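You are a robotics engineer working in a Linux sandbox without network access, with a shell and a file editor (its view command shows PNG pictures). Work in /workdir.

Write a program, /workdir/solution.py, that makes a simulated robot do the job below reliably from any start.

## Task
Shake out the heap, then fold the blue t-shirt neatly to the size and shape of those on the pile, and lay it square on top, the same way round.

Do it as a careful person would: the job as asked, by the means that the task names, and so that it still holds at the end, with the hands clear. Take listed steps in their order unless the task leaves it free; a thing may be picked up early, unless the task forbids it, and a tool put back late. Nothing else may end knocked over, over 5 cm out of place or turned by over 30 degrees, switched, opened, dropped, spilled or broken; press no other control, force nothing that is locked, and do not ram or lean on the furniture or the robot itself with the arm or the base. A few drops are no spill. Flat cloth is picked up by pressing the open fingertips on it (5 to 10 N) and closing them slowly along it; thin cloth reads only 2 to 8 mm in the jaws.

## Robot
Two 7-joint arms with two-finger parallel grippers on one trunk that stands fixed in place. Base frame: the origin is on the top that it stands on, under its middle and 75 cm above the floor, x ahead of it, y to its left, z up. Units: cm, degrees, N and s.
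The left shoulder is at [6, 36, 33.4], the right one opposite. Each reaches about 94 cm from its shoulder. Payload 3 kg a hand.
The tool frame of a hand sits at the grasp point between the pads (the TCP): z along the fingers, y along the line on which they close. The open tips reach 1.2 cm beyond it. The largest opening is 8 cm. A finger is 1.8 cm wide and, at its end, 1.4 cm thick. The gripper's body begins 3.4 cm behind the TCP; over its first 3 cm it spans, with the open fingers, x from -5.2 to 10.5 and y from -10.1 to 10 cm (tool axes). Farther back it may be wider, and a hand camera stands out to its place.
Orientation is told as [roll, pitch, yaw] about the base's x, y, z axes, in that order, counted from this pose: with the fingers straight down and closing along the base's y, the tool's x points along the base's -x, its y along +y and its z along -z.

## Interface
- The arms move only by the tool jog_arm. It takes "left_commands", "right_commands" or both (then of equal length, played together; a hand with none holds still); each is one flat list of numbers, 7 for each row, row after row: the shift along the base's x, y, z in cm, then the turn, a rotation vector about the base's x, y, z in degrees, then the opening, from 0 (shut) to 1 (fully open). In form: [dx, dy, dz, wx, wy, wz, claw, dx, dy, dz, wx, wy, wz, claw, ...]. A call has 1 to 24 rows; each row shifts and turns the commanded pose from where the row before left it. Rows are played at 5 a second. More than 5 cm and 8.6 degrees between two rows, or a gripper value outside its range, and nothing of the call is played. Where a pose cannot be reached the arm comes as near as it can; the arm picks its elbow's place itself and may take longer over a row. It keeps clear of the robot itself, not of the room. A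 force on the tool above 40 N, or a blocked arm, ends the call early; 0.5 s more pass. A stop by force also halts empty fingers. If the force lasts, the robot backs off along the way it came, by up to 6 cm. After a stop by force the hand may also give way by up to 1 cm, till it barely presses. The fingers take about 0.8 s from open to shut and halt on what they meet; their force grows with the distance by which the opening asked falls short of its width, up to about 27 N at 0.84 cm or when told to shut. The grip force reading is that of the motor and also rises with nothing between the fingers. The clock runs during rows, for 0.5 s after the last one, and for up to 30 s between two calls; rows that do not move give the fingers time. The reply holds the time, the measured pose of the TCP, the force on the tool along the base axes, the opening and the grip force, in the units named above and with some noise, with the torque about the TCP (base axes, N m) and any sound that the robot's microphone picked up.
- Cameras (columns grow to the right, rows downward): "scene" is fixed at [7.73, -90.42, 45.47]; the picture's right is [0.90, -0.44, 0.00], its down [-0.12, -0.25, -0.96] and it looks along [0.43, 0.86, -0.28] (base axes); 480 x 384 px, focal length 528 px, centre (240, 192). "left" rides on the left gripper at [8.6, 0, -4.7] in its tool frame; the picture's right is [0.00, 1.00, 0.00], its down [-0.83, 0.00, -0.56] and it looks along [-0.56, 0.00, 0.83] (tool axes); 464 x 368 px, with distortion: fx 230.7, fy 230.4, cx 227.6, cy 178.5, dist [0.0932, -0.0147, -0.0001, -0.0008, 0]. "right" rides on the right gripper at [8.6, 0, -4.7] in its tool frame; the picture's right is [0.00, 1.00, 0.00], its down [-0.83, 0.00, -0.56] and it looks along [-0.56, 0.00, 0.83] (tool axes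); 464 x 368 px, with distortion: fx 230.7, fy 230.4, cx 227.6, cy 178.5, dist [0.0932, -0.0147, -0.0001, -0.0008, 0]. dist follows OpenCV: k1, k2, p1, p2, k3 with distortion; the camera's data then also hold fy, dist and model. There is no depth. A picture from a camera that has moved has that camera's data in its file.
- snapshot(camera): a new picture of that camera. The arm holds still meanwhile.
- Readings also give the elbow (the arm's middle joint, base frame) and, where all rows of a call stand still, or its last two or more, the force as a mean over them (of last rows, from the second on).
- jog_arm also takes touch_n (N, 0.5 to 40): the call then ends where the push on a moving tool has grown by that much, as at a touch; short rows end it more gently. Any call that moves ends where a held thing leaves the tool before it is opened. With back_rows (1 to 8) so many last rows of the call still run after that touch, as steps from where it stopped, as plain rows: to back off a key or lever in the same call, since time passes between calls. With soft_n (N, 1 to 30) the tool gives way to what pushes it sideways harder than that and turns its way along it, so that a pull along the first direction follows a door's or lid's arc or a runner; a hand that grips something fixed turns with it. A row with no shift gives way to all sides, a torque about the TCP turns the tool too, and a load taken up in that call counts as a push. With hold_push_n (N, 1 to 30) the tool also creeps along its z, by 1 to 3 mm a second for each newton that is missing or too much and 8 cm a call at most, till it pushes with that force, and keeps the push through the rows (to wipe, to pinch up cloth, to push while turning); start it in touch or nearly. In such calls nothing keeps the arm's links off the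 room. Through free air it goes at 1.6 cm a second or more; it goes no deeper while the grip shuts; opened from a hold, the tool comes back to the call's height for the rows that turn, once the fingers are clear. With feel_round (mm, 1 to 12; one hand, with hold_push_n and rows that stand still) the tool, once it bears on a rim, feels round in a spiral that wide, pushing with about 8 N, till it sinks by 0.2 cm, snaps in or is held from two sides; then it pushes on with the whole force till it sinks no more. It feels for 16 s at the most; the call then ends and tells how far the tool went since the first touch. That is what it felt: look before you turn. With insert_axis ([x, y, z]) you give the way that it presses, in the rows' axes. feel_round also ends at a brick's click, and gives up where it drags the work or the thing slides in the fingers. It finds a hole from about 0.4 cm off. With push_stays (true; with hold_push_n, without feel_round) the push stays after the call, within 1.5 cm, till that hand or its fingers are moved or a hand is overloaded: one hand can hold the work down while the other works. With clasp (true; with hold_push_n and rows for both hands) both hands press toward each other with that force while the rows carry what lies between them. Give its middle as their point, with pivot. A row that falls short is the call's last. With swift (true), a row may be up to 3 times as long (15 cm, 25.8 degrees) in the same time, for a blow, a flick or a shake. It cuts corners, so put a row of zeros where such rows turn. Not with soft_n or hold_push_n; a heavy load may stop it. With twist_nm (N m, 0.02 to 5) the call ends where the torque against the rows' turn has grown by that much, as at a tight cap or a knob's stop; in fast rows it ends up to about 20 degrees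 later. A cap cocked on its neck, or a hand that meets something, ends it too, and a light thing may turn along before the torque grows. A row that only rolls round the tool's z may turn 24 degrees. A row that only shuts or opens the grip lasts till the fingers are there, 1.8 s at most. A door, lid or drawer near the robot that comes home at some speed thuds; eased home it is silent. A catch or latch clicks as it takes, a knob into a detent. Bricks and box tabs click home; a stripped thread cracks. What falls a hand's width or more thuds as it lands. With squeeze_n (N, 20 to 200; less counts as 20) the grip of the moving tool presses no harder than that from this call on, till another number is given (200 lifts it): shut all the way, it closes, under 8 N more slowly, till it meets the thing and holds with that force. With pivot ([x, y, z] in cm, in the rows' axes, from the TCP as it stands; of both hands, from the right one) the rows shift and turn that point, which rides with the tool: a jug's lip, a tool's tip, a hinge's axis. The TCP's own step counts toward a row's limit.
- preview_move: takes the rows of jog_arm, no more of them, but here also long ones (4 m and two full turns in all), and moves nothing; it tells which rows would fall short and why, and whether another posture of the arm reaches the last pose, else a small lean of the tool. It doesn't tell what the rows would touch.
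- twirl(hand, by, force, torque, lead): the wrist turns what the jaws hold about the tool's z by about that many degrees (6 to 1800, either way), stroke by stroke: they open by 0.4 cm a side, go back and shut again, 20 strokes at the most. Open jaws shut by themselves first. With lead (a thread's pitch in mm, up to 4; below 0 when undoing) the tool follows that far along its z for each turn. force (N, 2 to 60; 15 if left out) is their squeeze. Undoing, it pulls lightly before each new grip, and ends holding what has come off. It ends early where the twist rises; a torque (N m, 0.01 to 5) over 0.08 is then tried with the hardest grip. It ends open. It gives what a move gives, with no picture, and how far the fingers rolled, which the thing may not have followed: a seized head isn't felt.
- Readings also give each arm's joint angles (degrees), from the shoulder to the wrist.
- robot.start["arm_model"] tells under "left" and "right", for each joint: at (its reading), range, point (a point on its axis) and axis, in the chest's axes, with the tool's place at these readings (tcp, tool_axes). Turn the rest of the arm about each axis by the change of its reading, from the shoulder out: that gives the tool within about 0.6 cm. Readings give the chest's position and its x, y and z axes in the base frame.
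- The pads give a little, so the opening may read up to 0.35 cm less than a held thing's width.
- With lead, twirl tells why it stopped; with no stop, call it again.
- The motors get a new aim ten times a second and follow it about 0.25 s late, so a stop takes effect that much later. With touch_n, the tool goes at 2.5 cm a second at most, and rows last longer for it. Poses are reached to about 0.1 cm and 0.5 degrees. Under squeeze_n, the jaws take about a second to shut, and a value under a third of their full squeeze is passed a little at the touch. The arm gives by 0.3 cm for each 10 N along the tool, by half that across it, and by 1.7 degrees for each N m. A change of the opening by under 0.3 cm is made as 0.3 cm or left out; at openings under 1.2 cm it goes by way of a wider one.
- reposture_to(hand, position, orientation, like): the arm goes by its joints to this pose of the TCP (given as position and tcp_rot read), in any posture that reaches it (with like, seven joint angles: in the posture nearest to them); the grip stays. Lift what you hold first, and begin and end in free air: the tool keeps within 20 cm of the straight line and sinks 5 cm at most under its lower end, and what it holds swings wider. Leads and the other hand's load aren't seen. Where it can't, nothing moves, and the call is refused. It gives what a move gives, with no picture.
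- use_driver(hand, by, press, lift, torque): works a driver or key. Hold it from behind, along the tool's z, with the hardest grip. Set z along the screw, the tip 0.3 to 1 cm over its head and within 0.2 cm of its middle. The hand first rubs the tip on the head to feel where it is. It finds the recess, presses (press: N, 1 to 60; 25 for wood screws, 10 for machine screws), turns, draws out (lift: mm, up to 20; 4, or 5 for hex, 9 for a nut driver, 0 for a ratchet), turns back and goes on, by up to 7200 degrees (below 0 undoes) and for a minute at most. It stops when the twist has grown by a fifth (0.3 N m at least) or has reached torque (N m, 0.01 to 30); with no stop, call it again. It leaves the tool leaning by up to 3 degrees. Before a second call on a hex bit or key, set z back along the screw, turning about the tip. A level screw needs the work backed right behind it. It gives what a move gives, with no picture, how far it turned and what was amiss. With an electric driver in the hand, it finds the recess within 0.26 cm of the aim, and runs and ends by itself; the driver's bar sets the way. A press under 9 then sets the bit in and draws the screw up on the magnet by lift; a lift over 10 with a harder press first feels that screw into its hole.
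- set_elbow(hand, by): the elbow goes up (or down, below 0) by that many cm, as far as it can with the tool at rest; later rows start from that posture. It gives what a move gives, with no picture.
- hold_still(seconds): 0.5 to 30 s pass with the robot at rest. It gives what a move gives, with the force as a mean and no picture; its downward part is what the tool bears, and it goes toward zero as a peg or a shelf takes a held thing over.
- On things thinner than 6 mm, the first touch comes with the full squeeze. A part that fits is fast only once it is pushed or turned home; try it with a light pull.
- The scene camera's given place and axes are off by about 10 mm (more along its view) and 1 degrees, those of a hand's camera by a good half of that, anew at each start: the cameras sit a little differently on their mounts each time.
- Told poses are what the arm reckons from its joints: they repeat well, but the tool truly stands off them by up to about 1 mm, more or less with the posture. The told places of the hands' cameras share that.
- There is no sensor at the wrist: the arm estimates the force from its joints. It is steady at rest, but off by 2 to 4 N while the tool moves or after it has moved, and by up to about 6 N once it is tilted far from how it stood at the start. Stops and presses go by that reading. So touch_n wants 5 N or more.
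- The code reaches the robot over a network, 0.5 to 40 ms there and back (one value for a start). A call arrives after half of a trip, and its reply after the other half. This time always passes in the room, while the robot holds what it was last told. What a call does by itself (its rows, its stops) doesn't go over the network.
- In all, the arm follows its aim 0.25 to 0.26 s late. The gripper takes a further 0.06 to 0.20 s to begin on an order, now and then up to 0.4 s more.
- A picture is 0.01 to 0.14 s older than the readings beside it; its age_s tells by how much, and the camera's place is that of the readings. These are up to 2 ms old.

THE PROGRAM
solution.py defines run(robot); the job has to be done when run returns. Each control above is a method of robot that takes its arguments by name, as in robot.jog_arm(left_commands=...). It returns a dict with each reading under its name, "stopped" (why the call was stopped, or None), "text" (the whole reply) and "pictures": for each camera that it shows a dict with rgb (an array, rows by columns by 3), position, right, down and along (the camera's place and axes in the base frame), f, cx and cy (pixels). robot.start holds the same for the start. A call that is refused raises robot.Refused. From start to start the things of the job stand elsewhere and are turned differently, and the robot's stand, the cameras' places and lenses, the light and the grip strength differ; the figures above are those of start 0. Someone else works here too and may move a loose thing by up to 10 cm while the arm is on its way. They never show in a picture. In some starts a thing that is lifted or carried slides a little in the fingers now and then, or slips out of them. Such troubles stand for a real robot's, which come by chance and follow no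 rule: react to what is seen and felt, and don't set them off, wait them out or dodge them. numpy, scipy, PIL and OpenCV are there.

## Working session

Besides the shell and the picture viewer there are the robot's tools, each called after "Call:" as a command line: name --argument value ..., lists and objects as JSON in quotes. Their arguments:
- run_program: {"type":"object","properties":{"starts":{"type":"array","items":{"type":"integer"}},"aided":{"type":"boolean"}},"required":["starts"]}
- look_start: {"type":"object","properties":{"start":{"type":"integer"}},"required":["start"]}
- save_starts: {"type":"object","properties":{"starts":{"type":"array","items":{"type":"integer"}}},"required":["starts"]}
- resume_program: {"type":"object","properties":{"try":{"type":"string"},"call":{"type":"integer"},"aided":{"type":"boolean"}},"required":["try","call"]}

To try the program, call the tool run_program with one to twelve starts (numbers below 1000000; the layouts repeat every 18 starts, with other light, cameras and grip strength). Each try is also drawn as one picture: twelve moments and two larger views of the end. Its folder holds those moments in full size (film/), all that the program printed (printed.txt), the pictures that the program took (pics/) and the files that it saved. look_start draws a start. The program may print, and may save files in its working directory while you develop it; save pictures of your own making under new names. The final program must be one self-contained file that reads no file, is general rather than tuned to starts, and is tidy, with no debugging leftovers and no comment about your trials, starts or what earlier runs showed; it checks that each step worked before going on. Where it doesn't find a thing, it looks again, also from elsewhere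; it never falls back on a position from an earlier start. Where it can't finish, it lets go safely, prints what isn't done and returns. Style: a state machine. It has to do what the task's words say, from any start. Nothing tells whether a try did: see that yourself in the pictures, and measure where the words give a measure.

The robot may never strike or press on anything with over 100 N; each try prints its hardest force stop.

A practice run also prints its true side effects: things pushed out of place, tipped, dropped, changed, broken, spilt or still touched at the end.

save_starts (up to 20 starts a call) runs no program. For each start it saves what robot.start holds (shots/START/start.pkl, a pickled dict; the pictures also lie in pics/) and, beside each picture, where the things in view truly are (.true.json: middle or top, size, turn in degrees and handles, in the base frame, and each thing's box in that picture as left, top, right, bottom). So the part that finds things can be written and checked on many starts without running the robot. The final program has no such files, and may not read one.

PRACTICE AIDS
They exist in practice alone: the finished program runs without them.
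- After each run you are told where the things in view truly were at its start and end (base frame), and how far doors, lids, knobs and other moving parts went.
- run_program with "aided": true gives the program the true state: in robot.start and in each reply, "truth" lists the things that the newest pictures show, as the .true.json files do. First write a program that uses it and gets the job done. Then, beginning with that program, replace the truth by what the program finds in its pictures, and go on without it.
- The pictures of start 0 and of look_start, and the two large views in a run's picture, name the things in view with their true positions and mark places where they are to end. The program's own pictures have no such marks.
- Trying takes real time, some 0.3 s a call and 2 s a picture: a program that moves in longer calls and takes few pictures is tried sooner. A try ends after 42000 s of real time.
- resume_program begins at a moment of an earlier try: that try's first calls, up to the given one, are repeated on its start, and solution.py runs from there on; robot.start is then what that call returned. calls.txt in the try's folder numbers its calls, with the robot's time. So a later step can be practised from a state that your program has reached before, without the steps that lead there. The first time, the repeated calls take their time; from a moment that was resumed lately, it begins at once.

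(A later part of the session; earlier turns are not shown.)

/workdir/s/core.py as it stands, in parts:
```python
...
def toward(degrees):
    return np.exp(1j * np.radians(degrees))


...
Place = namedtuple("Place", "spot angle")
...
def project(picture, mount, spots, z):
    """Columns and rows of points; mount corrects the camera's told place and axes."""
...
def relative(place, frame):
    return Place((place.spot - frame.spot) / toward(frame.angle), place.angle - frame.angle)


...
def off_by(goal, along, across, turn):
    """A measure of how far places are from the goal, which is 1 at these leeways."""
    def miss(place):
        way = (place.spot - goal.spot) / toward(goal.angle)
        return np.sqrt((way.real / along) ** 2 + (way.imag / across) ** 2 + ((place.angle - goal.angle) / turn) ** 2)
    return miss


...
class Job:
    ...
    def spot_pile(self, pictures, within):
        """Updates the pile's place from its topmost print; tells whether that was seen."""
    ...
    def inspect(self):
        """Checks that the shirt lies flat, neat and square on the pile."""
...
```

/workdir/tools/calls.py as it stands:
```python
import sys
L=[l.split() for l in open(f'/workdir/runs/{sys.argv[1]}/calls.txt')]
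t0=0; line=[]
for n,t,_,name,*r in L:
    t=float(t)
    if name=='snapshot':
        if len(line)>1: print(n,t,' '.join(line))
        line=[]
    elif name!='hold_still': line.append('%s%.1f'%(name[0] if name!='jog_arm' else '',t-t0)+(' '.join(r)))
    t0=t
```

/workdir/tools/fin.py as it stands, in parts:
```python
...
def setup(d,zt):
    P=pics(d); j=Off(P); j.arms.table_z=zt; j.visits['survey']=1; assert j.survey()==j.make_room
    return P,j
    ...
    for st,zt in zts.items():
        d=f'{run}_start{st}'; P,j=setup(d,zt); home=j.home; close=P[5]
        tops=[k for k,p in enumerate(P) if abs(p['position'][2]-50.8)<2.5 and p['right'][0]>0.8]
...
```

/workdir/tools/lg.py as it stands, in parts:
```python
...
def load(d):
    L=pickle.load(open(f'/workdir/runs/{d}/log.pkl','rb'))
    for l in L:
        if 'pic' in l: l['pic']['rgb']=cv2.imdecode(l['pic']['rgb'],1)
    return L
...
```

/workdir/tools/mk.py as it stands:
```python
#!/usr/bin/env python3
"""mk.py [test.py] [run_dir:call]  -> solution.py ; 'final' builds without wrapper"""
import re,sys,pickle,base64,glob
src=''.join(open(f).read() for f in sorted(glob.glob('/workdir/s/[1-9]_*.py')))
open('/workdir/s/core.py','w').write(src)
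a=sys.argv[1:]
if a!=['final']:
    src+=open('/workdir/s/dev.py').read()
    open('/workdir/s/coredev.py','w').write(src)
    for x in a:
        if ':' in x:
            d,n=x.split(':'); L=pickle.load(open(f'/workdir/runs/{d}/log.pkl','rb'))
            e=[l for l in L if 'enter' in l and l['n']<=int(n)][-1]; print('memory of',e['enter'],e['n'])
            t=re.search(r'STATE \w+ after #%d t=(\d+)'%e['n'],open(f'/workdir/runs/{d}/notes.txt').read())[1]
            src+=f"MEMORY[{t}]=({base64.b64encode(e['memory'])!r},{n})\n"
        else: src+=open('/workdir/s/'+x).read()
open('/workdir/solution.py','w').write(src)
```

```bash
cd /tmp; cat /workdir/tools/slabshift.py | head -30; timeout 300 python3 /workdir/tools/slabshift.py 2>&1 | tail -50
```

```text
import sys; sys.path.insert(0,'/workdir/tools')
from lg import *
import re,os
for run in sys.argv[1:]:
  for d in dirs(run):
    if not os.path.exists(f'/workdir/runs/{d}/log.pkl'): continue
    L=pickle.load(open(f'/workdir/runs/{d}/log.pkl','rb')); N=open(f'/workdir/runs/{d}/notes.txt').read().split('\n')
    for e in L:
        if e.get('enter')!='draw': continue
        m=pickle.loads(zlib.decompress(e['memory'])); pile=Place(*m['places']['pile']); zt=m['table_z']
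        P=[l for l in L if 'pic' in l and l['n']>e['n']]
        post=[p for p in P if p['state']=='inspect' and p['n']<e['n']+40][:3]
        if not post or not post[0]['truth']: continue
        t1=next((shirt_truth(p) for p in post if shirt_truth(p)),None)
        sl={('top' if t['centre'][2]-zt>2 else 'low'):(rr((complex(*t['centre'][:2])-pile.spot)/toward(pile.angle)),rr(t['yaw']-90-pile.angle)) for p in post for t in p['truth'] if t['name'].startswith('folded')}
        i=next(k for k,l in enumerate(N) if l.startswith('STATE draw after #%d'%e['n']))
        H=[l for l in N[i:i+16] if re.search(r'n=\d+S?H',l)][0]; k=N.index(H)
        o=lambda l:re.findall(r'o=([\d.]+)',l)
        print(d,e['n'],rr(pile),'neck',rr((complex(*t1['neck'][:2])-pile.spot)/toward(pile.angle)),'z %.1f'%(t1['neck'][2]-zt-3.9),sl,o(H),o(N[k+1]))
```

```bash
cd /tmp; timeout 300 python3 /workdir/tools/slabshift.py 031 032 033 034 035 036 037 038 039 2>&1 | cut -c1-200 | tail -50; python3 /workdir/tools/calls.py 043_start226 | sed -n '28,40p'; python3 /workdir/tools/calls.py 043_start222 | tail -8;  python3 /workdir/tools/calls.py 040_start182 | tail -8
```

```text
031_start109 194 [(73.2, -1.1), 1.3] neck (-15.5, 0.9) z 0.2 {'top': ((0.7, 0.0), -0.3), 'low': ((0.4, 0.3), -3.3)} ['0.97', '0.84'] ['0.92', '0.71']
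031_start111 165 [(71.8, 1.1), 3.1] neck (-14.7, -0.8) z 0.1 {'top': ((0.9, -0.1), 0.9), 'low': ((0.5, 0.4), -2.1)} ['0.95', '0.68'] ['0.86', '0.65']
031_start112 202 [(73.6, -0.2), 0.3] neck (-15.4, -0.2) z 0.1 {'top': ((1.3, -0.2), -2.3), 'low': ((-0.2, 0.5), -2.3)} ['0.78', '0.78'] ['0.70', '0.70']
031_start123 200 [(73.6, 1.2), -0.6] neck (-16.4, 0.9) z 0.1 {'top': ((0.2, -0.2), -0.4), 'low': ((-0.2, 0.0), -2.4)} ['0.68', '0.74'] ['0.65', '0.65']
031_start125 220 [(74.1, 0.8), 1.5] neck (-16.0, -0.2) z 0.2 {'top': ((0.4, 0.1), -0.5), 'low': ((-0.1, 0.0), -2.5)} ['0.74', '0.83'] ['0.70', '0.77']
032_start128 215 [(74.1, -0.4), -2.1] neck (-16.9, 1.3) z 0.2 {'low': ((0.4, -0.0), -1.9)} ['1.47', '1.40'] ['0.76', '0.61']
032_start132 211 [(74.8, -0.2), 1.1] neck (-17.8, 0.2) z 0.1 {'top': ((0.5, 0.1), -2.1), 'low': ((-0.5, 0.2), -3.1)} ['0.57', '0.40'] ['0.55', '0.38']
032_start135 280 [(75.7, 1.7), -0.0] neck (-17.6, 0.6) z 0.1 {'top': ((0.0, 0.1), -1.0), 'low': ((-0.2, 0.2), -2.0)} ['0.71', '0.81'] ['0.68', '0.78']
032_start137 211 [(74.7, 1.5), 2.3] neck (-16.0, 0.5) z 0.1 {'top': ((0.4, 0.0), -1.3), 'low': ((0.1, 0.1), -3.3)} ['1.04', '0.45'] ['0.95', '0.43']
033_start132 196 [(73.6, -0.6), -0.2] neck (-18.3, 0.7) z 0.1 {'top': ((0.1, 0.1), -0.8), 'low': ((-0.6, -0.3), -3.8)} ['0.45', '0.65'] ['0.42', '0.55']
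034_start144 168 [(74.6, 1.4), -0.4] neck (-15.8, 0.7) z 0.1 {'top': ((0.5, -0.1), -0.6), 'low': ((-0.1, 0.7), -3.6)} ['0.62', '0.84'] ['0.31', '0.80']
034_start149 194 [(73.1, 0.4), -1.9] neck (-19.5, -0.9) z 0.8 {'top': ((0.3, -0.1), -1.1), 'low': ((-0.1, 0.4), -3.1)} ['0.66', '0.66'] ['0.62', '0.43']
034_start152 207 [(74.3, 0.7), -2.3] neck (-15.7, -3.0) z 0.2 {'top': ((0.6, -0.1), -0.7), 'low': ((0.1, 0.6), -2.7)} ['1.24', '1.44'] ['0.68', '0.76']
034_start157 166 [(74.7, -0.6), -0.1] neck (-16.9, 1.7) z 0.2 {'top': ((0.2, 0.2), -0.9), 'low': ((-0.4, 0.9), -2.9)} ['0.80', '0.84'] ['0.36', '0.72']
037_start154 180 [(73.8, 1.9), 2.7] neck (-17.1, -0.1) z 0.1 {'top': ((0.1, -0.1), -0.7), 'low': ((-0.5, 0.5), -3.7)} ['0.61', '0.65'] ['0.53', '0.63']
038_start149 208 [(74.1, -1.1), -4.6] neck (-18.1, 0.8) z 0.1 {'top': ((0.3, -0.1), -1.4), 'low': ((0.1, 0.1), -3.4)} ['0.51', '0.59'] ['0.47', '0.55']
039_start164 319 [(74.7, 0.1), 5.2] neck (-17.8, -0.8) z 0.1 {'top': ((0.2, 0.0), -0.2), 'low': ((0.4, -0.4), -1.2)} ['0.64', '0.63'] ['0.57', '0.48']
039_start165 175 [(74.6, 2.3), 1.7] neck (-15.2, -0.4) z 0.1 {'top': ((0.4, -0.0), -0.7), 'low': ((0.1, 0.1), -2.7)} ['1.58', '1.49'] ['0.69', '0.66']
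039_start166 248 [(73.8, -0.4), 0.3] neck (-17.0, 0.4) z 0.2 {'top': ((0.2, -0.0), -0.3), 'low': ((-0.2, 0.7), -3.3)} ['0.80', '0.77'] ['0.66', '0.73']
039_start167 173 [(75.4, 2.3), 7.7] neck (-16.6, -2.6) z 0.1 {'top': ((0.4, -0.3), -0.7), 'low': ((-0.2, 0.5), -3.7)} ['1.48', '1.48'] ['0.87', '0.67']
039_start168 212 [(76.5, 0.6), -4.0] neck (-17.3, 2.4) z 0.1 {'top': ((-0.1, -0.0), -1.0), 'low': ((-0.6, -0.3), -3.0)} ['0.77', '0.84'] ['0.67', '0.70']
039_start169 204 [(74.6, -1.1), -0.5] neck (-17.2, 1.2) z 0.2 {'top': ((0.0, 0.0), -0.5), 'low': ((-0.6, 1.0), -3.5)} ['0.77', '0.62'] ['0.70', '0.56']
039_start171 371 [(76.2, 0.3), 1.3] neck (-17.0, 1.0) z 0.2 {'top': ((0.2, 0.1), -1.3), 'low': ((0.1, 0.4), -3.3)} ['0.84', '0.72'] ['0.74', '0.41']
039_start172 225 [(75.3, 0.6), -0.5] neck (-16.9, -0.3) z -1.8 {'low': ((-0.8, 1.0), -3.5)} ['0.83', '0.85'] ['0.36', '0.79']
039_start174 208 [(75.2, -1.1), -1.2] neck (-18.2, 1.3) z 0.1 {'top': ((0.2, -0.1), -0.8), 'low': ((-0.2, -0.2), -2.8)} ['0.55', '0.50'] ['0.52', '0.48']
039_start176 243 [(74.2, 2.4), 1.5] neck (-17.2, -1.3) z 0.1 {'top': ((0.5, -0.1), -0.5), 'low': ((0.0, 0.6), -2.5)} ['0.70', '0.80'] ['0.66', '0.76']
039_start178 485 [(73.8, -0.3), 3.2] neck (-15.2, -0.3) z 0.1 {'top': ((1.3, -0.3), -0.2), 'low': ((0.6, 0.6), -2.2)} ['0.89', '0.93'] ['0.84', '0.87']
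406 786.5 1.9 1.7 8.1 5.1 1.6 2.4 5.1 1.8
423 812.1 2.0 r2.6 1.7 5.9 1.7 2.9
435 841.7 2.6 1.7 10.7 5.4 1.8 1.9 1.8
447 857.9 2.8 1.9 2.5 1.1 1.5 1.1 2.2
459 874.8 3.4 1.9 2.5 1.3 1.5 0.9 2.3
471 894.0 3.0 1.8 2.5 1.4 2.7 1.7 3.1
483 909.3 2.1 0.9 2.5 1.1 2.5 1.0 2.1
501 938.5 2.4 1.7 3.7 4.1 4.9 1.5 1.8
513 960.8 2.0 1.7 3.1 3.5 4.7 1.7 2.0
524 975.8 2.0 1.7 3.1 0.7 2.0 2.4
538 1008.6 2.1 1.9 12.3 3.5 0.7 0.7 4.3 2.5 1.9
555 1042.4 2.8 1.7 8.3 3.5 0.9 0.7 0.8 0.9 1.5 4.6 1.9 3.3
568 1073.1 3.3 2.4 8.6 3.2 0.7 5.3 1.5 2.8
167 289.8 1.9 1.7 8.1 5.0 1.5 1.7
185 308.8 2.0 1.1 2.4 1.3 1.4 1.0 2.1
197 325.7 3.1 1.7 2.5 1.3 1.3 0.9 3.2
209 343.2 2.3 1.1 2.4 1.3 2.8 0.9 3.0
228 379.8 1.7 1.7 8.8 5.4 1.6 2.5 5.6 2.5
240 396.9 2.4 1.9 2.5 1.3 1.7 1.1 1.9
253 418.4 3.5 r3.1 1.1 3.4 1.3 2.1 0.9 3.1
266 438.4 2.8 1.2 2.5 1.1 2.7 1.1 2.9 r2.0
274 523.1 2.2 0.9 2.6 1.1 2.9 0.9 2.4
294 563.0 2.5 2.5 8.3 5.0 1.7 2.7 5.3 2.3 r2.4
306 578.2 2.3 1.2 2.5 1.1 1.5 1.0 2.0
319 598.9 3.5 r3.0 1.9 2.5 1.3 1.5 0.9 3.1
331 617.4 3.3 1.9 2.5 1.3 2.5 1.0 2.3
343 635.0 2.8 1.1 2.6 2.1 1.7 1.7 1.9
355 649.2 1.8 0.9 2.5 1.4 1.3 0.9 2.4
362 656.4 1.4 r2.7
```

```bash
cd /workdir; python3 tools/mk.py final; cmp solution.py s/final_043.txt && echo identical; grep -c "" solution.py; grep -n -i -E "open\(|pickle|truth|start [0-9]|debug|todo" solution.py
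```

```text
identical
1393
```

Call:
run_program --starts '[228,229,230,231,232,233,234,235,236,240,243,245]'

```text
start 228: the program ran to its end; ended at 1204 s after 619 calls; force stops 0; side effects: none; picture: runs/045_start228/film.png
truly, at the start (base frame, cm): blue t-shirt middle [41.3, -27.6, 3.6], its own corners (two of the hem, then the upper outer ends) [[31.9, -27.3, -0.3], [42.6, -25.9, -0.6], [31.8, -39.2, 0.4], [35.2, -20.8, -0.7]], the middle of its top edge [51.8, -32.1, -0.3], 12% lying open
truly, at the end (base frame, cm): blue t-shirt middle [84.5, 36.5, 4.3], its own corners (two of the hem, then the upper outer ends) [[72.3, 35.0, 3.8], [74.2, 38.2, 3.9], [76.9, 40.4, 4.8], [75.5, 38.0, 4.6]], the middle of its top edge [65.7, 39.0, 2.0], 29% lying open
The step 'fold_bottom' went wrong (stopped in row 3 (left hand): the held thing left the tool; the commanded pose is now the measured one); looking again.
The step 'shake' went wrong (stopped in row 14 (left hand): the held thing left the tool; the commanded pose is now the measured one); looking again.
The step 'spread' went wrong (the right hand holds no cloth); looking again.

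start 229: the program ran to its end; ended at 932 s after 487 calls; force stops 0; side effects: none; picture: runs/045_start229/film.png
truly, at the start (base frame, cm): blue t-shirt middle [50.8, -18.2, 3.8], its own corners (two of the hem, then the upper outer ends) [[60.0, -16.0, -0.1], [50.0, -20.3, -0.4], [56.8, -4.6, 0.6], [58.5, -23.1, -0.5]], the middle of its top edge [39.5, -16.7, -0.1], 12% lying open
truly, at the end (base frame, cm): blue t-shirt middle [70.1, 63.0, 4.6], its own corners (two of the hem, then the upper outer ends) [[58.4, 63.0, 4.4], [59.0, 67.2, 4.0], [61.8, 71.1, 4.4], [63.1, 56.4, 4.3]], the middle of its top edge [51.8, 63.9, 3.5], 29% lying open
The step 'shake' went wrong (stopped in row 14 (right hand): the held thing left the tool; the commanded pose is now the measured one); looking again.
The step 'turn_over' went wrong (stopped in row 1 (right hand): the held thing left the tool; the commanded pose is now the measured one); looking again.
The step 'recover' went wrong (stopped in row 9 (left hand): the held thing left the tool; the commanded pose is now the measured one); looking again.
The step 'shake' went wrong (stopped in row 13 (right hand): the held thing left the tool; the commanded pose is now the measured one); looking again.
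The step 'shake' went wrong (stopped in row 8 (right hand): the held thing left the tool; the commanded pose is now the measured one); looking again.

start 230: the program ran to its end; ended at 558 s after 319 calls; force stops 0; side effects: none; picture: runs/045_start230/film.png
truly, at the start (base frame, cm): blue t-shirt middle [51.2, -16.8, 4.4], its own corners (two of the hem, then the upper outer ends) [[60.0, -19.2, -0.8], [57.2, -17.9, -0.8], [59.0, -10.4, 1.6], [58.1, -11.4, -0.9]], the middle of its top edge [48.1, -16.3, 7.7], 10% lying open
truly, at the end (base frame, cm): blue t-shirt middle [65.7, 56.1, 4.1], its own corners (two of the hem, then the upper outer ends) [[54.7, 50.1, 3.7], [54.5, 56.8, 3.8], [57.2, 56.5, 4.3], [59.4, 59.1, 4.7]], the middle of its top edge [47.0, 52.7, 3.1], 29% lying open

start 231: the program ran to its end; ended at 431 s after 257 calls; force stops 0; side effects: none; picture: runs/045_start231/film.png
truly, at the start (base frame, cm): blue t-shirt middle [43.8, -24.6, 4.2], its own corners (two of the hem, then the upper outer ends) [[34.3, -25.0, 0.3], [45.0, -22.7, 0.0], [35.2, -36.8, 1.0], [37.1, -18.3, 0.0]], the middle of its top edge [54.6, -28.3, 0.3], 12% lying open
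truly, at the end (base frame, cm): blue t-shirt middle [75.3, 39.6, 4.9], its own corners (two of the hem, then the upper outer ends) [[63.9, 37.5, 4.4], [62.8, 45.8, 4.5], [66.5, 42.1, 4.3], [64.7, 31.9, 4.9]], the middle of its top edge [56.7, 42.9, 4.0], 30% lying open

start 232: the program ran to its end; ended at 452 s after 268 calls; force stops 0; side effects: none; picture: runs/045_start232/film.png
truly, at the start (base frame, cm): blue t-shirt middle [48.9, -17.1, 4.9], its own corners (two of the hem, then the upper outer ends) [[57.8, -19.5, -0.3], [55.0, -18.2, -0.4], [56.7, -10.7, 2.1], [55.8, -11.7, -0.4]], the middle of its top edge [45.8, -16.6, 8.2], 10% lying open
truly, at the end (base frame, cm): blue t-shirt middle [53.7, 57.7, 4.7], its own corners (two of the hem, then the upper outer ends) [[43.0, 55.6, 3.9], [42.8, 64.0, 4.2], [45.1, 59.8, 4.7], [46.6, 48.4, 4.5]], the middle of its top edge [34.6, 60.0, 3.6], 31% lying open; folded blue t-shirt middle [53.2, 57.4, 2.4], turned 85.0 degrees; folded blue t-shirt middle [52.9, 57.4, 0.4], turned 83.0 degrees

start 233: the program ran to its end; ended at 503 s after 301 calls; force stops 0; side effects: none; picture: runs/045_start233/film.png
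truly, at the start (base frame, cm): blue t-shirt middle [51.0, -20.7, 4.7], its own corners (two of the hem, then the upper outer ends) [[43.5, -15.4, -0.5], [45.7, -17.6, -0.5], [41.5, -24.1, 1.9], [42.7, -23.5, -0.5]], the middle of its top edge [53.8, -22.1, 8.1], 10% lying open
truly, at the end (base frame, cm): blue t-shirt middle [83.3, 49.2, 4.6], its own corners (two of the hem, then the upper outer ends) [[72.7, 44.8, 4.0], [75.1, 57.1, 4.4], [76.8, 58.6, 4.6], [71.5, 42.3, 4.0]], the middle of its top edge [64.0, 52.6, 3.5], 30% lying open
The step 'fold_bottom' went wrong (the right hand holds no cloth); looking again.
Not done: the last check (the pile cannot be slid there).

start 234: the program ran to its end; ended at 468 s after 284 calls; force stops 0; side effects: none; picture: runs/045_start234/film.png
truly, at the start (base frame, cm): blue t-shirt middle [44.9, -18.4, 4.2], its own corners (two of the hem, then the upper outer ends) [[35.6, -20.3, 0.3], [45.7, -16.4, 0.0], [38.4, -31.9, 1.0], [37.3, -13.3, 0.0]], the middle of its top edge [56.2, -20.3, 0.3], 12% lying open
truly, at the end (base frame, cm): blue t-shirt middle [60.1, 55.1, 4.9], its own corners (two of the hem, then the upper outer ends) [[48.3, 52.3, 4.7], [48.4, 61.3, 4.6], [52.2, 58.5, 4.4], [54.3, 52.7, 4.5]], the middle of its top edge [41.2, 57.8, 3.9], 29% lying open; folded blue t-shirt middle [57.7, 55.3, 2.8], turned 85.0 degrees

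start 235: the program ran to its end; ended at 543 s after 315 calls; force stops 0; side effects: none; picture: runs/045_start235/film.png
truly, at the start (base frame, cm): blue t-shirt middle [49.2, -16.3, 3.6], its own corners (two of the hem, then the upper outer ends) [[58.2, -13.4, -0.3], [48.6, -18.4, -0.6], [54.1, -2.2, 0.4], [57.3, -20.6, -0.7]], the middle of its top edge [37.8, -15.7, -0.3], 12% lying open
truly, at the end (base frame, cm): blue t-shirt middle [54.9, 66.3, 4.4], its own corners (two of the hem, then the upper outer ends) [[44.7, 63.4, 3.6], [45.7, 70.0, 3.7], [46.2, 71.1, 4.1], [46.1, 60.3, 4.6]], the middle of its top edge [35.5, 66.0, 2.1], 30% lying open
The step 'fold_bottom' went wrong (the right hand holds no cloth); looking again.

start 236: the program ran to its end; ended at 485 s after 301 calls; force stops 0; side effects: none; picture: runs/045_start236/film.png
truly, at the start (base frame, cm): blue t-shirt middle [69.5, -29.2, 4.1], its own corners (two of the hem, then the upper outer ends) [[61.9, -34.7, 0.2], [69.5, -27.0, -0.1], [69.1, -44.1, 0.9], [60.5, -27.6, -0.2]], the middle of its top edge [80.6, -26.3, 0.2], 12% lying open
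truly, at the end (base frame, cm): blue t-shirt middle [59.7, 33.7, 4.9], its own corners (two of the hem, then the upper outer ends) [[56.5, 21.2, 4.6], [52.5, 27.9, 4.2], [55.5, 26.4, 5.1], [56.6, 26.0, 5.0]], the middle of its top edge [49.0, 18.9, 3.8], 30% lying open

start 240: the program ran to its end; ended at 706 s after 409 calls; force stops 0; side effects: none; picture: runs/045_start240/film.png
truly, at the start (base frame, cm): blue t-shirt middle [41.2, -31.9, 4.8], its own corners (two of the hem, then the upper outer ends) [[48.5, -37.5, -0.4], [46.4, -35.2, -0.4], [50.9, -29.0, 2.0], [49.7, -29.5, -0.5]], the middle of its top edge [38.5, -30.3, 8.1], 10% lying open
truly, at the end (base frame, cm): blue t-shirt middle [74.2, 28.8, 4.5], its own corners (two of the hem, then the upper outer ends) [[63.3, 33.1, 4.2], [65.5, 39.1, 4.2], [69.4, 37.4, 4.3], [67.6, 28.2, 4.2]], the middle of its top edge [57.3, 37.5, 3.5], 30% lying open

start 243: the program ran to its end; ended at 423 s after 262 calls; force stops 0; side effects: none; picture: runs/045_start243/film.png
truly, at the start (base frame, cm): blue t-shirt middle [36.6, -38.3, 3.4], its own corners (two of the hem, then the upper outer ends) [[45.9, -39.9, -0.5], [35.1, -39.9, -0.8], [47.6, -28.2, 0.2], [41.8, -45.9, -0.9]], the middle of its top edge [26.8, -32.4, -0.5], 12% lying open; folded blue t-shirt middle [80.0, 25.9, 2.0], turned 60.0 degrees; folded blue t-shirt middle [80.0, 26.2, -0.1], turned 57.0 degrees
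truly, at the end (base frame, cm): blue t-shirt middle [81.2, 25.0, 4.2], its own corners (two of the hem, then the upper outer ends) [[68.9, 28.6, 3.8], [72.7, 32.6, 3.8], [79.3, 37.2, 4.1], [73.2, 27.6, 3.5]], the middle of its top edge [64.5, 34.1, 3.2], 29% lying open

start 245: the program ran to its end; ended at 750 s after 410 calls; force stops 0; side effects: none; picture: runs/045_start245/film.png
truly, at the start (base frame, cm): blue t-shirt middle [36.4, -35.2, 4.9], its own corners (two of the hem, then the upper outer ends) [[43.4, -41.2, -0.3], [41.4, -38.8, -0.3], [46.2, -32.8, 2.1], [45.0, -33.3, -0.4]], the middle of its top edge [33.8, -33.5, 8.3], 10% lying open
truly, at the end (base frame, cm): blue t-shirt middle [79.2, 23.4, 4.6], its own corners (two of the hem, then the upper outer ends) [[66.1, 19.8, 4.2], [67.2, 29.4, 4.3], [69.8, 31.2, 4.4], [71.1, 20.6, 4.0]], the middle of its top edge [60.3, 24.0, 3.6], 30% lying open
```

```bash
echo "228:-0.7,229:-0.5,230:-0.9,231:0,232:-0.4,233:-0.5,234:0,235:-0.7,236:-0.2,240:-0.5,243:-0.9,245:-0.4" > /tmp/z45; cd /tmp; (timeout 500 python3 /workdir/tools/over.py 045 $(cat z45) > o45.txt 2>&1 &); sleep 3; timeout 500 python3 /workdir/tools/fin.py 045 $(cat z45); sleep 3; cat o45.txt
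```

```text
228 inspections 2 size (37.2, 28.6) shirt (37.3, 27.3) stray 1.5 ledge 0.3 flaw 1.01 height 3.4 vs home [(0.5, -0.6), -1.7] collar (-18.7, 1.2)
229 inspections 2 size (37.1, 28.4) shirt (37.6, 27.2) stray 0.8 ledge 0.3 flaw 0.56 height 3.0 vs home [(1.6, 0.2), -0.9] collar (-18.8, -0.6)
230 inspections 2 size (37.6, 29.1) shirt (37.9, 28.2) stray 0.9 ledge 0.6 flaw 0.58 height 3.6 vs home [(0.1, -0.7), -0.1] collar (-19.0, 0.4)
231 inspections 2 size (37.6, 29.2) shirt (38.5, 28.5) stray 1.2 ledge 0.3 flaw 0.78 height 3.2 vs home [(0.6, -0.7), -0.8] collar (-19.3, 0.7)
232 inspections 2 size (37.4, 28.9) shirt (38.5, 29.3) stray 1.8 ledge 0.3 flaw 1.18 height 2.3 vs home [(1.0, -0.5), -0.5] collar (-19.3, 1.3)
233 inspections 2 size (37.4, 29.2) shirt (38.2, 28.8) stray 0.8 ledge 0.6 flaw 0.76 height 2.5 vs home [(8.7, -51.8), 14.6] collar (-19.1, 0.5)
234 inspections 2 size (37.2, 28.8) shirt (37.9, 28.0) stray 1.3 ledge 0.3 flaw 0.87 height 3.4 vs home [(2.0, -0.1), -0.5] collar (-19.0, 0.5)
235 inspections 2 size (37.1, 28.6) shirt (36.7, 27.3) stray 1.0 ledge 0.3 flaw 0.69 height 3.2 vs home [(0.2, 0.3), -2.3] collar (-18.4, 0.0)
236 inspections 2 size (37.4, 28.9) shirt (37.3, 28.3) stray 1.1 ledge 0.6 flaw 0.75 height 2.9 vs home [(-1.3, -0.1), 0.5] collar (-18.7, -0.3)
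240 inspections 2 size (37.5, 28.8) shirt (37.9, 27.8) stray 1.1 ledge 0.3 flaw 0.71 height 3.2 vs home [(1.5, -0.7), -1.9] collar (-19.0, -0.6)
243 inspections 2 size (37.3, 28.6) shirt (37.6, 27.4) stray 1.0 ledge 0.3 flaw 0.67 height 3.2 vs home [(0.7, -0.4), -1.2] collar (-18.8, -0.6)
245 inspections 2 size (37.4, 28.9) shirt (37.9, 28.0) stray 0.7 ledge 0.3 flaw 0.46 height 3.0 vs home [(1.0, 0.0), -7.2] collar (-19.0, -0.2)
045 228 near  -0.1 far   0.3 farmid   0.3 left   0.2 right   0.4 | emblem  -0.6   0.8 turn   0.9 | packet 37.3 27.3
045 229 near   0.3 far   0.2 farmid   0.1 left   0.4 right  -0.3 | emblem  -0.8   0.2 turn   1.1 | packet 36.7 27.1
045 230 near  -0.2 far   1.3 farmid   1.2 left   0.5 right   0.1 | emblem   0.3   0.3 turn   0.5 | packet 37.3 27.8
045 231 near   0.5 far   1.0 farmid   0.8 left   0.8 right   0.8 | emblem   0.1   0.9 turn  -0.4 | packet 37.6 27.6
045 232 near   1.1 far   0.3 farmid   0.2 left   1.5 right   0.5 | emblem  -1.0   0.9 turn   2.6 | packet 37.3 28.7
045 233 near   0.9 far   1.4 farmid   0.6 left   0.0 right   0.8 | emblem  -0.9  -0.3 turn   3.6 | packet 38.5 28.5
045 234 near  -0.4 far   1.3 farmid   1.3 left   0.3 right  -0.1 | emblem   0.3   0.2 turn  -1.0 | packet 36.4 27.8
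045 235 near   0.5 far   1.0 farmid   0.7 left   1.4 right  -0.8 | emblem  -1.2   0.1 turn  -0.5 | packet 37.6 27.0
045 236 near  -0.1 far   0.4 farmid   0.3 left   1.1 right   0.1 | emblem  -0.2   0.3 turn   2.4 | packet 37.0 28.2
045 240 near   0.4 far   0.6 farmid   0.5 left   0.3 right   0.4 | emblem   0.1   0.1 turn   2.8 | packet 37.6 27.5
045 243 near   0.8 far  -0.0 farmid  -0.2 left  -0.2 right   0.3 | emblem  -0.4  -0.2 turn   3.9 | packet 37.0 27.6
045 245 near   0.3 far   0.4 farmid   0.4 left   0.8 right  -0.3 | emblem  -0.2  -0.0 turn   3.6 | packet 37.0 27.6
mean [0.35, 0.68, 0.52, 0.6, 0.16, -0.37, 0.27, 1.62, 37.32, 27.72]
sd [0.43, 0.47, 0.4, 0.52, 0.47, 0.49, 0.39, 1.68, 0.51, 0.5]
```

View /workdir/view/a.png

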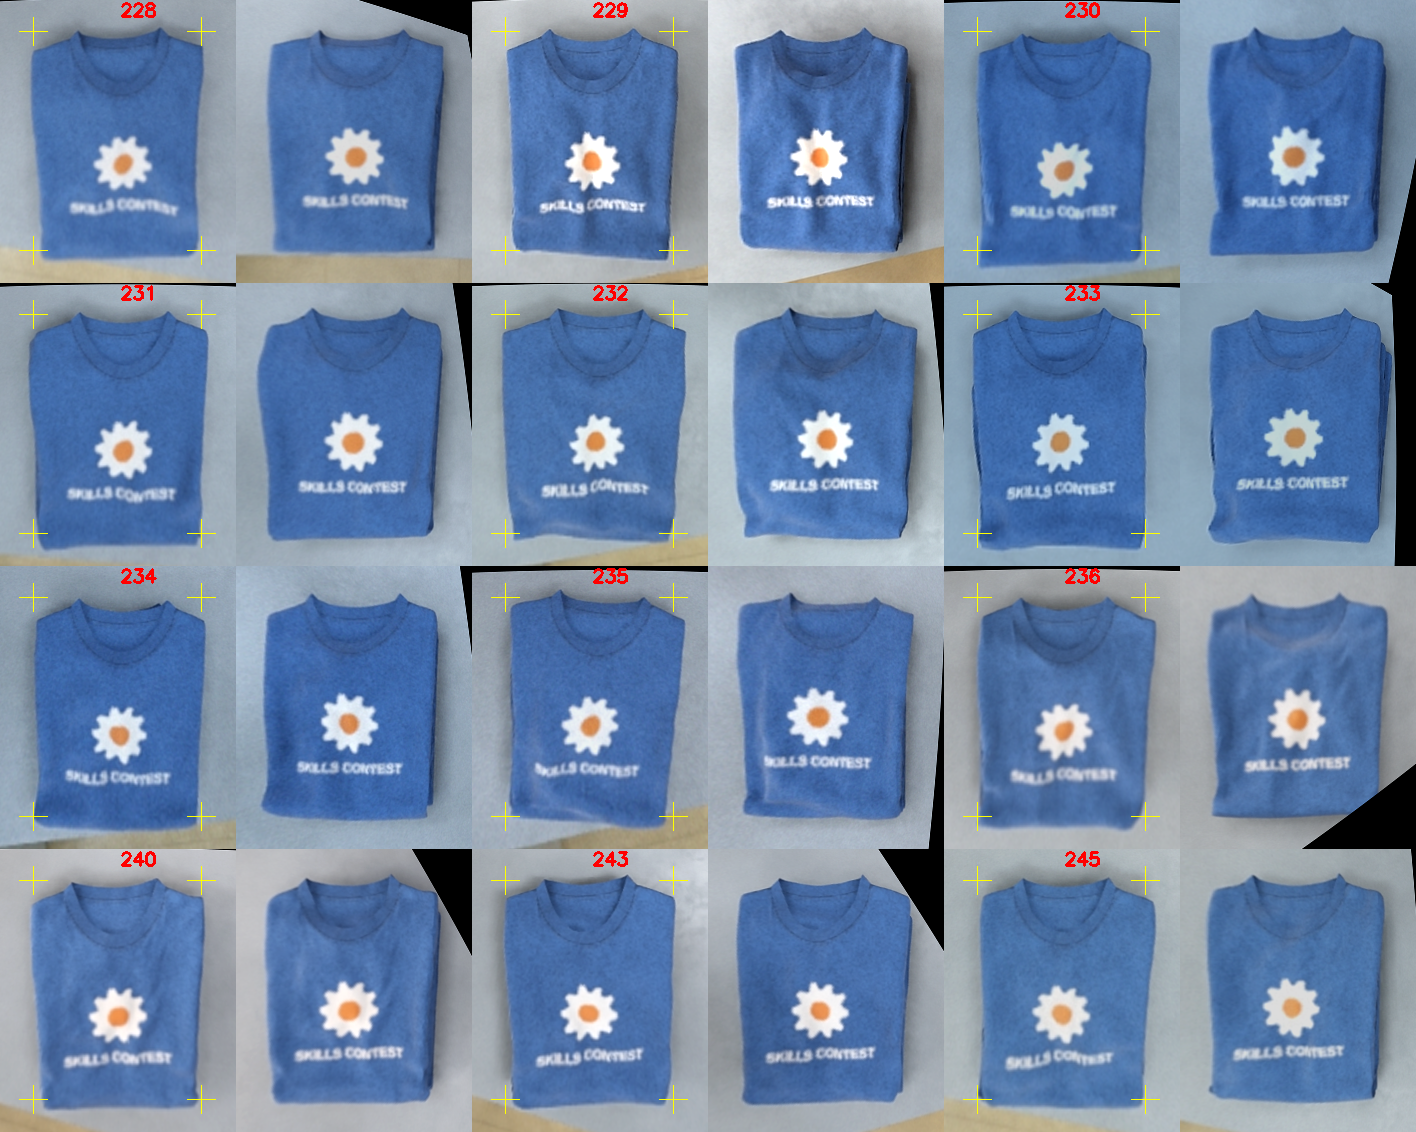

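```bash
cd /workdir; python3 tools/calls.py 045_start235 | tail -8; python3 tools/calls.py 045_start228 | tail -6; sed -n '212,226p' runs/043_start222/calls.txt; for d in 043_start222 045_start235 045_start228 043_start226; do python3 -c "
import json;d=json.load(open('runs/$d/pics/000_scene.json'));print(d['position'],d['along'])"; done
```

```text
211 394.2 3.0 1.9 2.6 1.4 2.7 0.9 3.0
223 411.6 2.0 1.1 2.6 1.1 3.4 0.9 2.4
244 446.6 2.4 2.5 3.3 1.4 5.4 1.7 2.2 5.4 1.5 2.0
256 463.9 3.3 1.9 2.6 1.1 1.6 0.9 2.2
269 484.9 3.6 r3.4 1.2 2.6 1.3 1.6 0.9 3.3
281 502.5 2.5 1.3 2.4 1.4 2.1 1.0 3.1
293 518.7 2.2 1.8 2.7 1.1 2.2 0.9 2.1
305 533.6 1.9 0.9 2.6 1.3 2.2 0.9 2.1
536 1082.6 1.8 1.7 8.0 5.0 2.4 1.9
554 1105.4 2.3 1.3 2.5 1.1 2.5 1.7 2.8
566 1123.1 2.8 1.3 3.2 1.4 2.7 1.0 2.1
585 1158.9 1.7 1.7 8.8 5.3 1.6 2.4 5.1 1.8
597 1176.2 3.3 1.0 2.5 1.4 2.1 1.0 2.4
609 1193.6 2.1 1.1 2.6 1.2 2.5 1.7 2.4
212 345.1 s snapshot
213 346.1 s jog_arm
214 347.1 s hold_still
215 347.1 s snapshot
216 348.0 s jog_arm
217 349.0 s hold_still
218 349.0 s snapshot
219 350.7 s jog_arm
220 352.4 s jog_arm
221 361.2 s jog_arm
222 366.6 s jog_arm
223 368.2 s jog_arm
224 370.7 s jog_arm
225 376.3 s jog_arm
226 378.8 s jog_arm
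[106.7, -31.86, 44.28] [-0.9518, 0.0853, -0.2945]
[16.59, -87.11, 47.1] [0.3452, 0.888, -0.3038]
[87.27, -78.66, 50.51] [-0.6236, 0.6859, -0.375]
[101.8, 8.93, 39.86] [-0.8584, -0.4507, -0.2451]
```

```bash
cd /workdir; cat > tools/side.py <<'E'
"""side.py RUN:start:zt ... : the two inspection pictures right after the last draw"""
import sys; sys.path.insert(0,'/workdir/tools')
from fin import *
ims=[]
for a in sys.argv[1:]:
    run,st,zt=a.split(':'); zt=float(zt); P,j=setup(f'{run}_start{st}',zt)
    tops=[k for k,p in enumerate(P) if abs(p['position'][2]-50.8)<2.5 and p['right'][0]>0.8]; k=tops[-2]
    j.pile=Place(74+0j,0); j.spot_pile(P[k-3:k-1],12); fr=j.pile; res=0.1
    G=fr.spot+toward(fr.angle)*(np.arange(-24,24,res)[:,None]+1j*np.arange(-18,18,res))
    u,v=(x.astype(np.float32) for x in project(P[k],j.camera.mount,G,zt+3.3)); im=np.ascontiguousarray(cv2.remap(P[k]['rgb'],u,v,cv2.INTER_CUBIC)[...,::-1])
    im=np.clip(im*(190/np.median(im[170:230,100:260,0])),0,255).astype(np.uint8)
    for sx in (-15.9,18.6):
        for sy in (-1,1): cv2.drawMarker(im,(int((18+sy*16.5)/res),int((24+sx)/res)),(0,0,255),0,20)
    cv2.putText(im,st,(150,20),0,0.7,(0,0,255),2); ims.append(im)
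cv2.imwrite('/workdir/view/a.png',np.vstack([np.hstack(ims[k:k+4]) for k in range(0,len(ims),4)]))
E
cd /tmp; python3 /workdir/tools/side.py 043:222:0 045:228:-0.7 045:235:-0.7 040:182:0 045:232:-0.4 045:234:0 043:216:-0.6 043:219:-0.3
```

```text
(no output)
```

View /workdir/view/a.png

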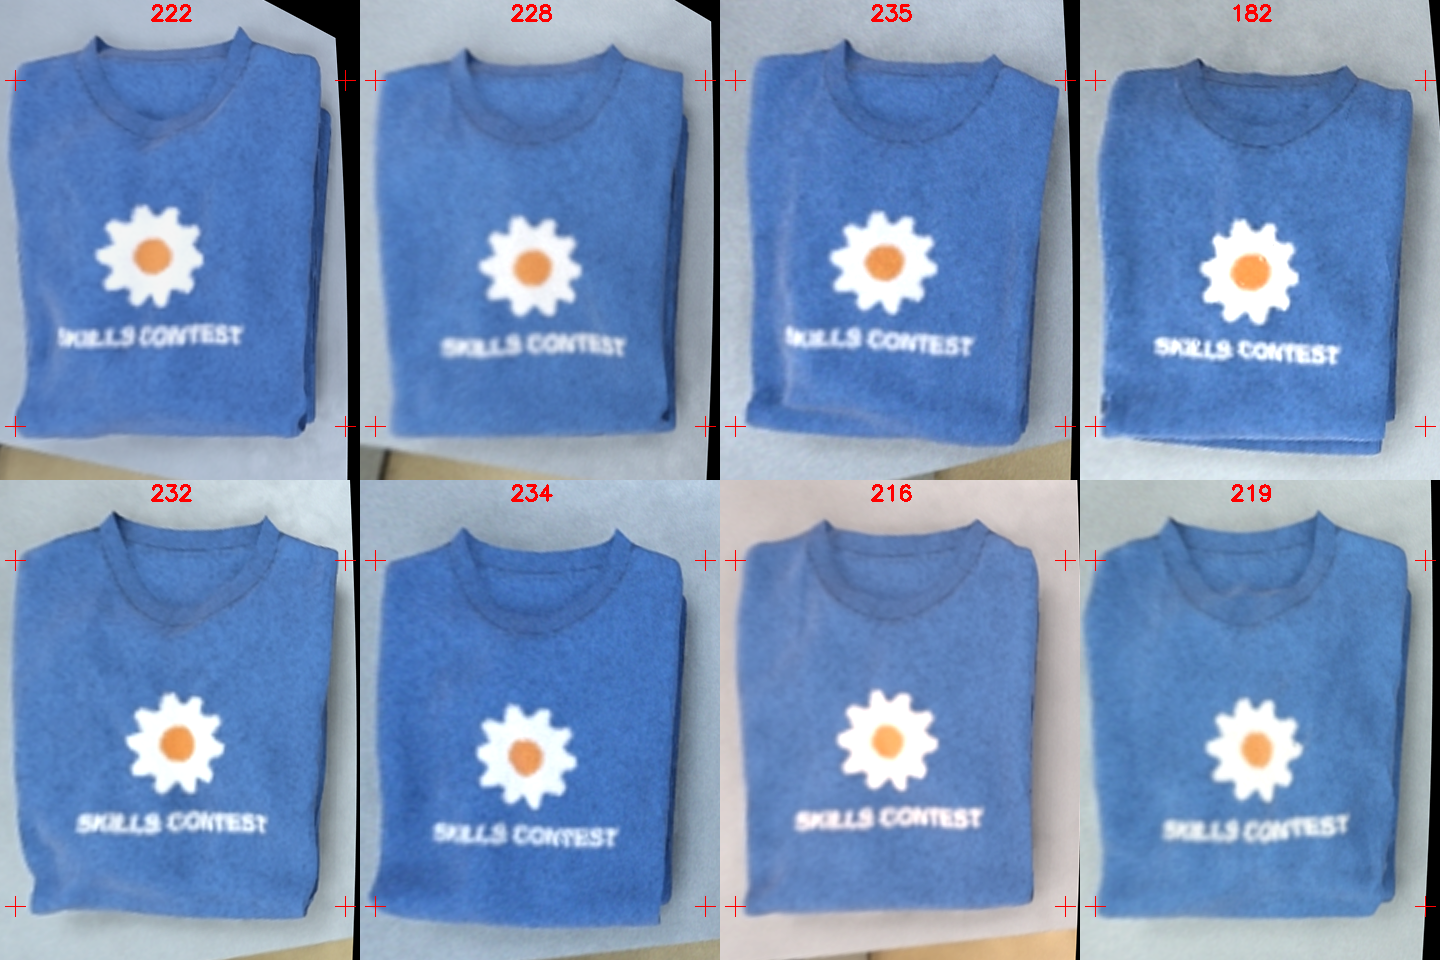

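```bash
cd /workdir; cat > tools/ret.py <<'E'
import sys; sys.path.insert(0,'/workdir/tools')
from fin import *
for a in sys.argv[1:]:
    run,st,zt=a.split(':'); zt=float(zt); P,j=setup(f'{run}_start{st}',zt); home=j.home
    tops=[k for k,p in enumerate(P) if abs(p['position'][2]-50.8)<2.5 and p['right'][0]>0.8]; k=tops[-2] if len(tops)>1 else tops[0]
    j.pile=Place(74+0j,0); j.spot_pile(P[k-3:k-1],12); j.P=P[k-1:k+1]; j.done=['draw']; print(st,j.inspect().__name__,'home',rr(home),'pile',rr(j.pile))
    for i in range(k+1,len(P)-1,2):
        ok=j.spot_pile(P[i:i+2],45); print('  ',ok,rr(j.pile),rr(relative(j.pile,home)),'miss %.2f'%off_by(home,2.3,2.3,9)(j.pile))
E
cd /tmp; python3 /workdir/tools/ret.py 045:233:-0.5 045:245:-0.4 041:215:-0.5 040:197:0.1
```

```text
233 return_pile home [(79.7, 50.9), -13.9] pile [(75.7, -1.4), -0.5]
   True [(75.8, 10.2), 5.9] [(6.0, -40.4), 19.8] miss 17.91
   True [(76.2, 22.1), -1.8] [(3.6, -28.8), 12.2] miss 12.70
   True [(81.0, 49.1), -9.9] [(1.7, -1.5), 4.0] miss 1.07
245 return_pile home [(77.2, 23.0), 4.9] pile [(75.4, -0.5), -3.7]
   True [(78.1, 23.2), -0.7] [(0.9, 0.1), -5.5] miss 0.74
   True [(78.1, 23.3), -1.6] [(0.9, 0.2), -6.4] miss 0.83
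215 return_pile home [(79.7, 50.8), -13.8] pile [(76.9, 0.4), 1.4]
   True [(76.2, 7.3), 9.5] [(7.0, -43.1), 23.2] miss 19.15
   True [(76.2, 7.3), 9.7] [(7.0, -43.1), 23.5] miss 19.17
   True [(76.2, 23.2), -0.9] [(3.2, -27.6), 12.9] miss 12.18
   True [(80.4, 49.8), -12.9] [(0.9, -0.8), 0.9] miss 0.55
   True [(80.5, 49.8), -11.3] [(1.0, -0.8), 2.5] miss 0.62
197 return_pile home [(79.6, 50.8), -13.7] pile [(77.1, -0.1), -0.5]
   True [(78.8, -13.2), 20.6] [(14.4, -62.4), 34.3] miss 28.10
   True [(78.1, -3.6), 7.4] [(11.5, -53.2), 21.1] miss 23.79
   True [(76.7, 23.5), -3.7] [(3.7, -27.2), 10.0] miss 11.99
   True [(80.5, 50.6), -10.5] [(1.0, 0.0), 3.2] miss 0.56
   True [(80.6, 50.5), -9.8] [(1.1, -0.1), 3.9] miss 0.64
```

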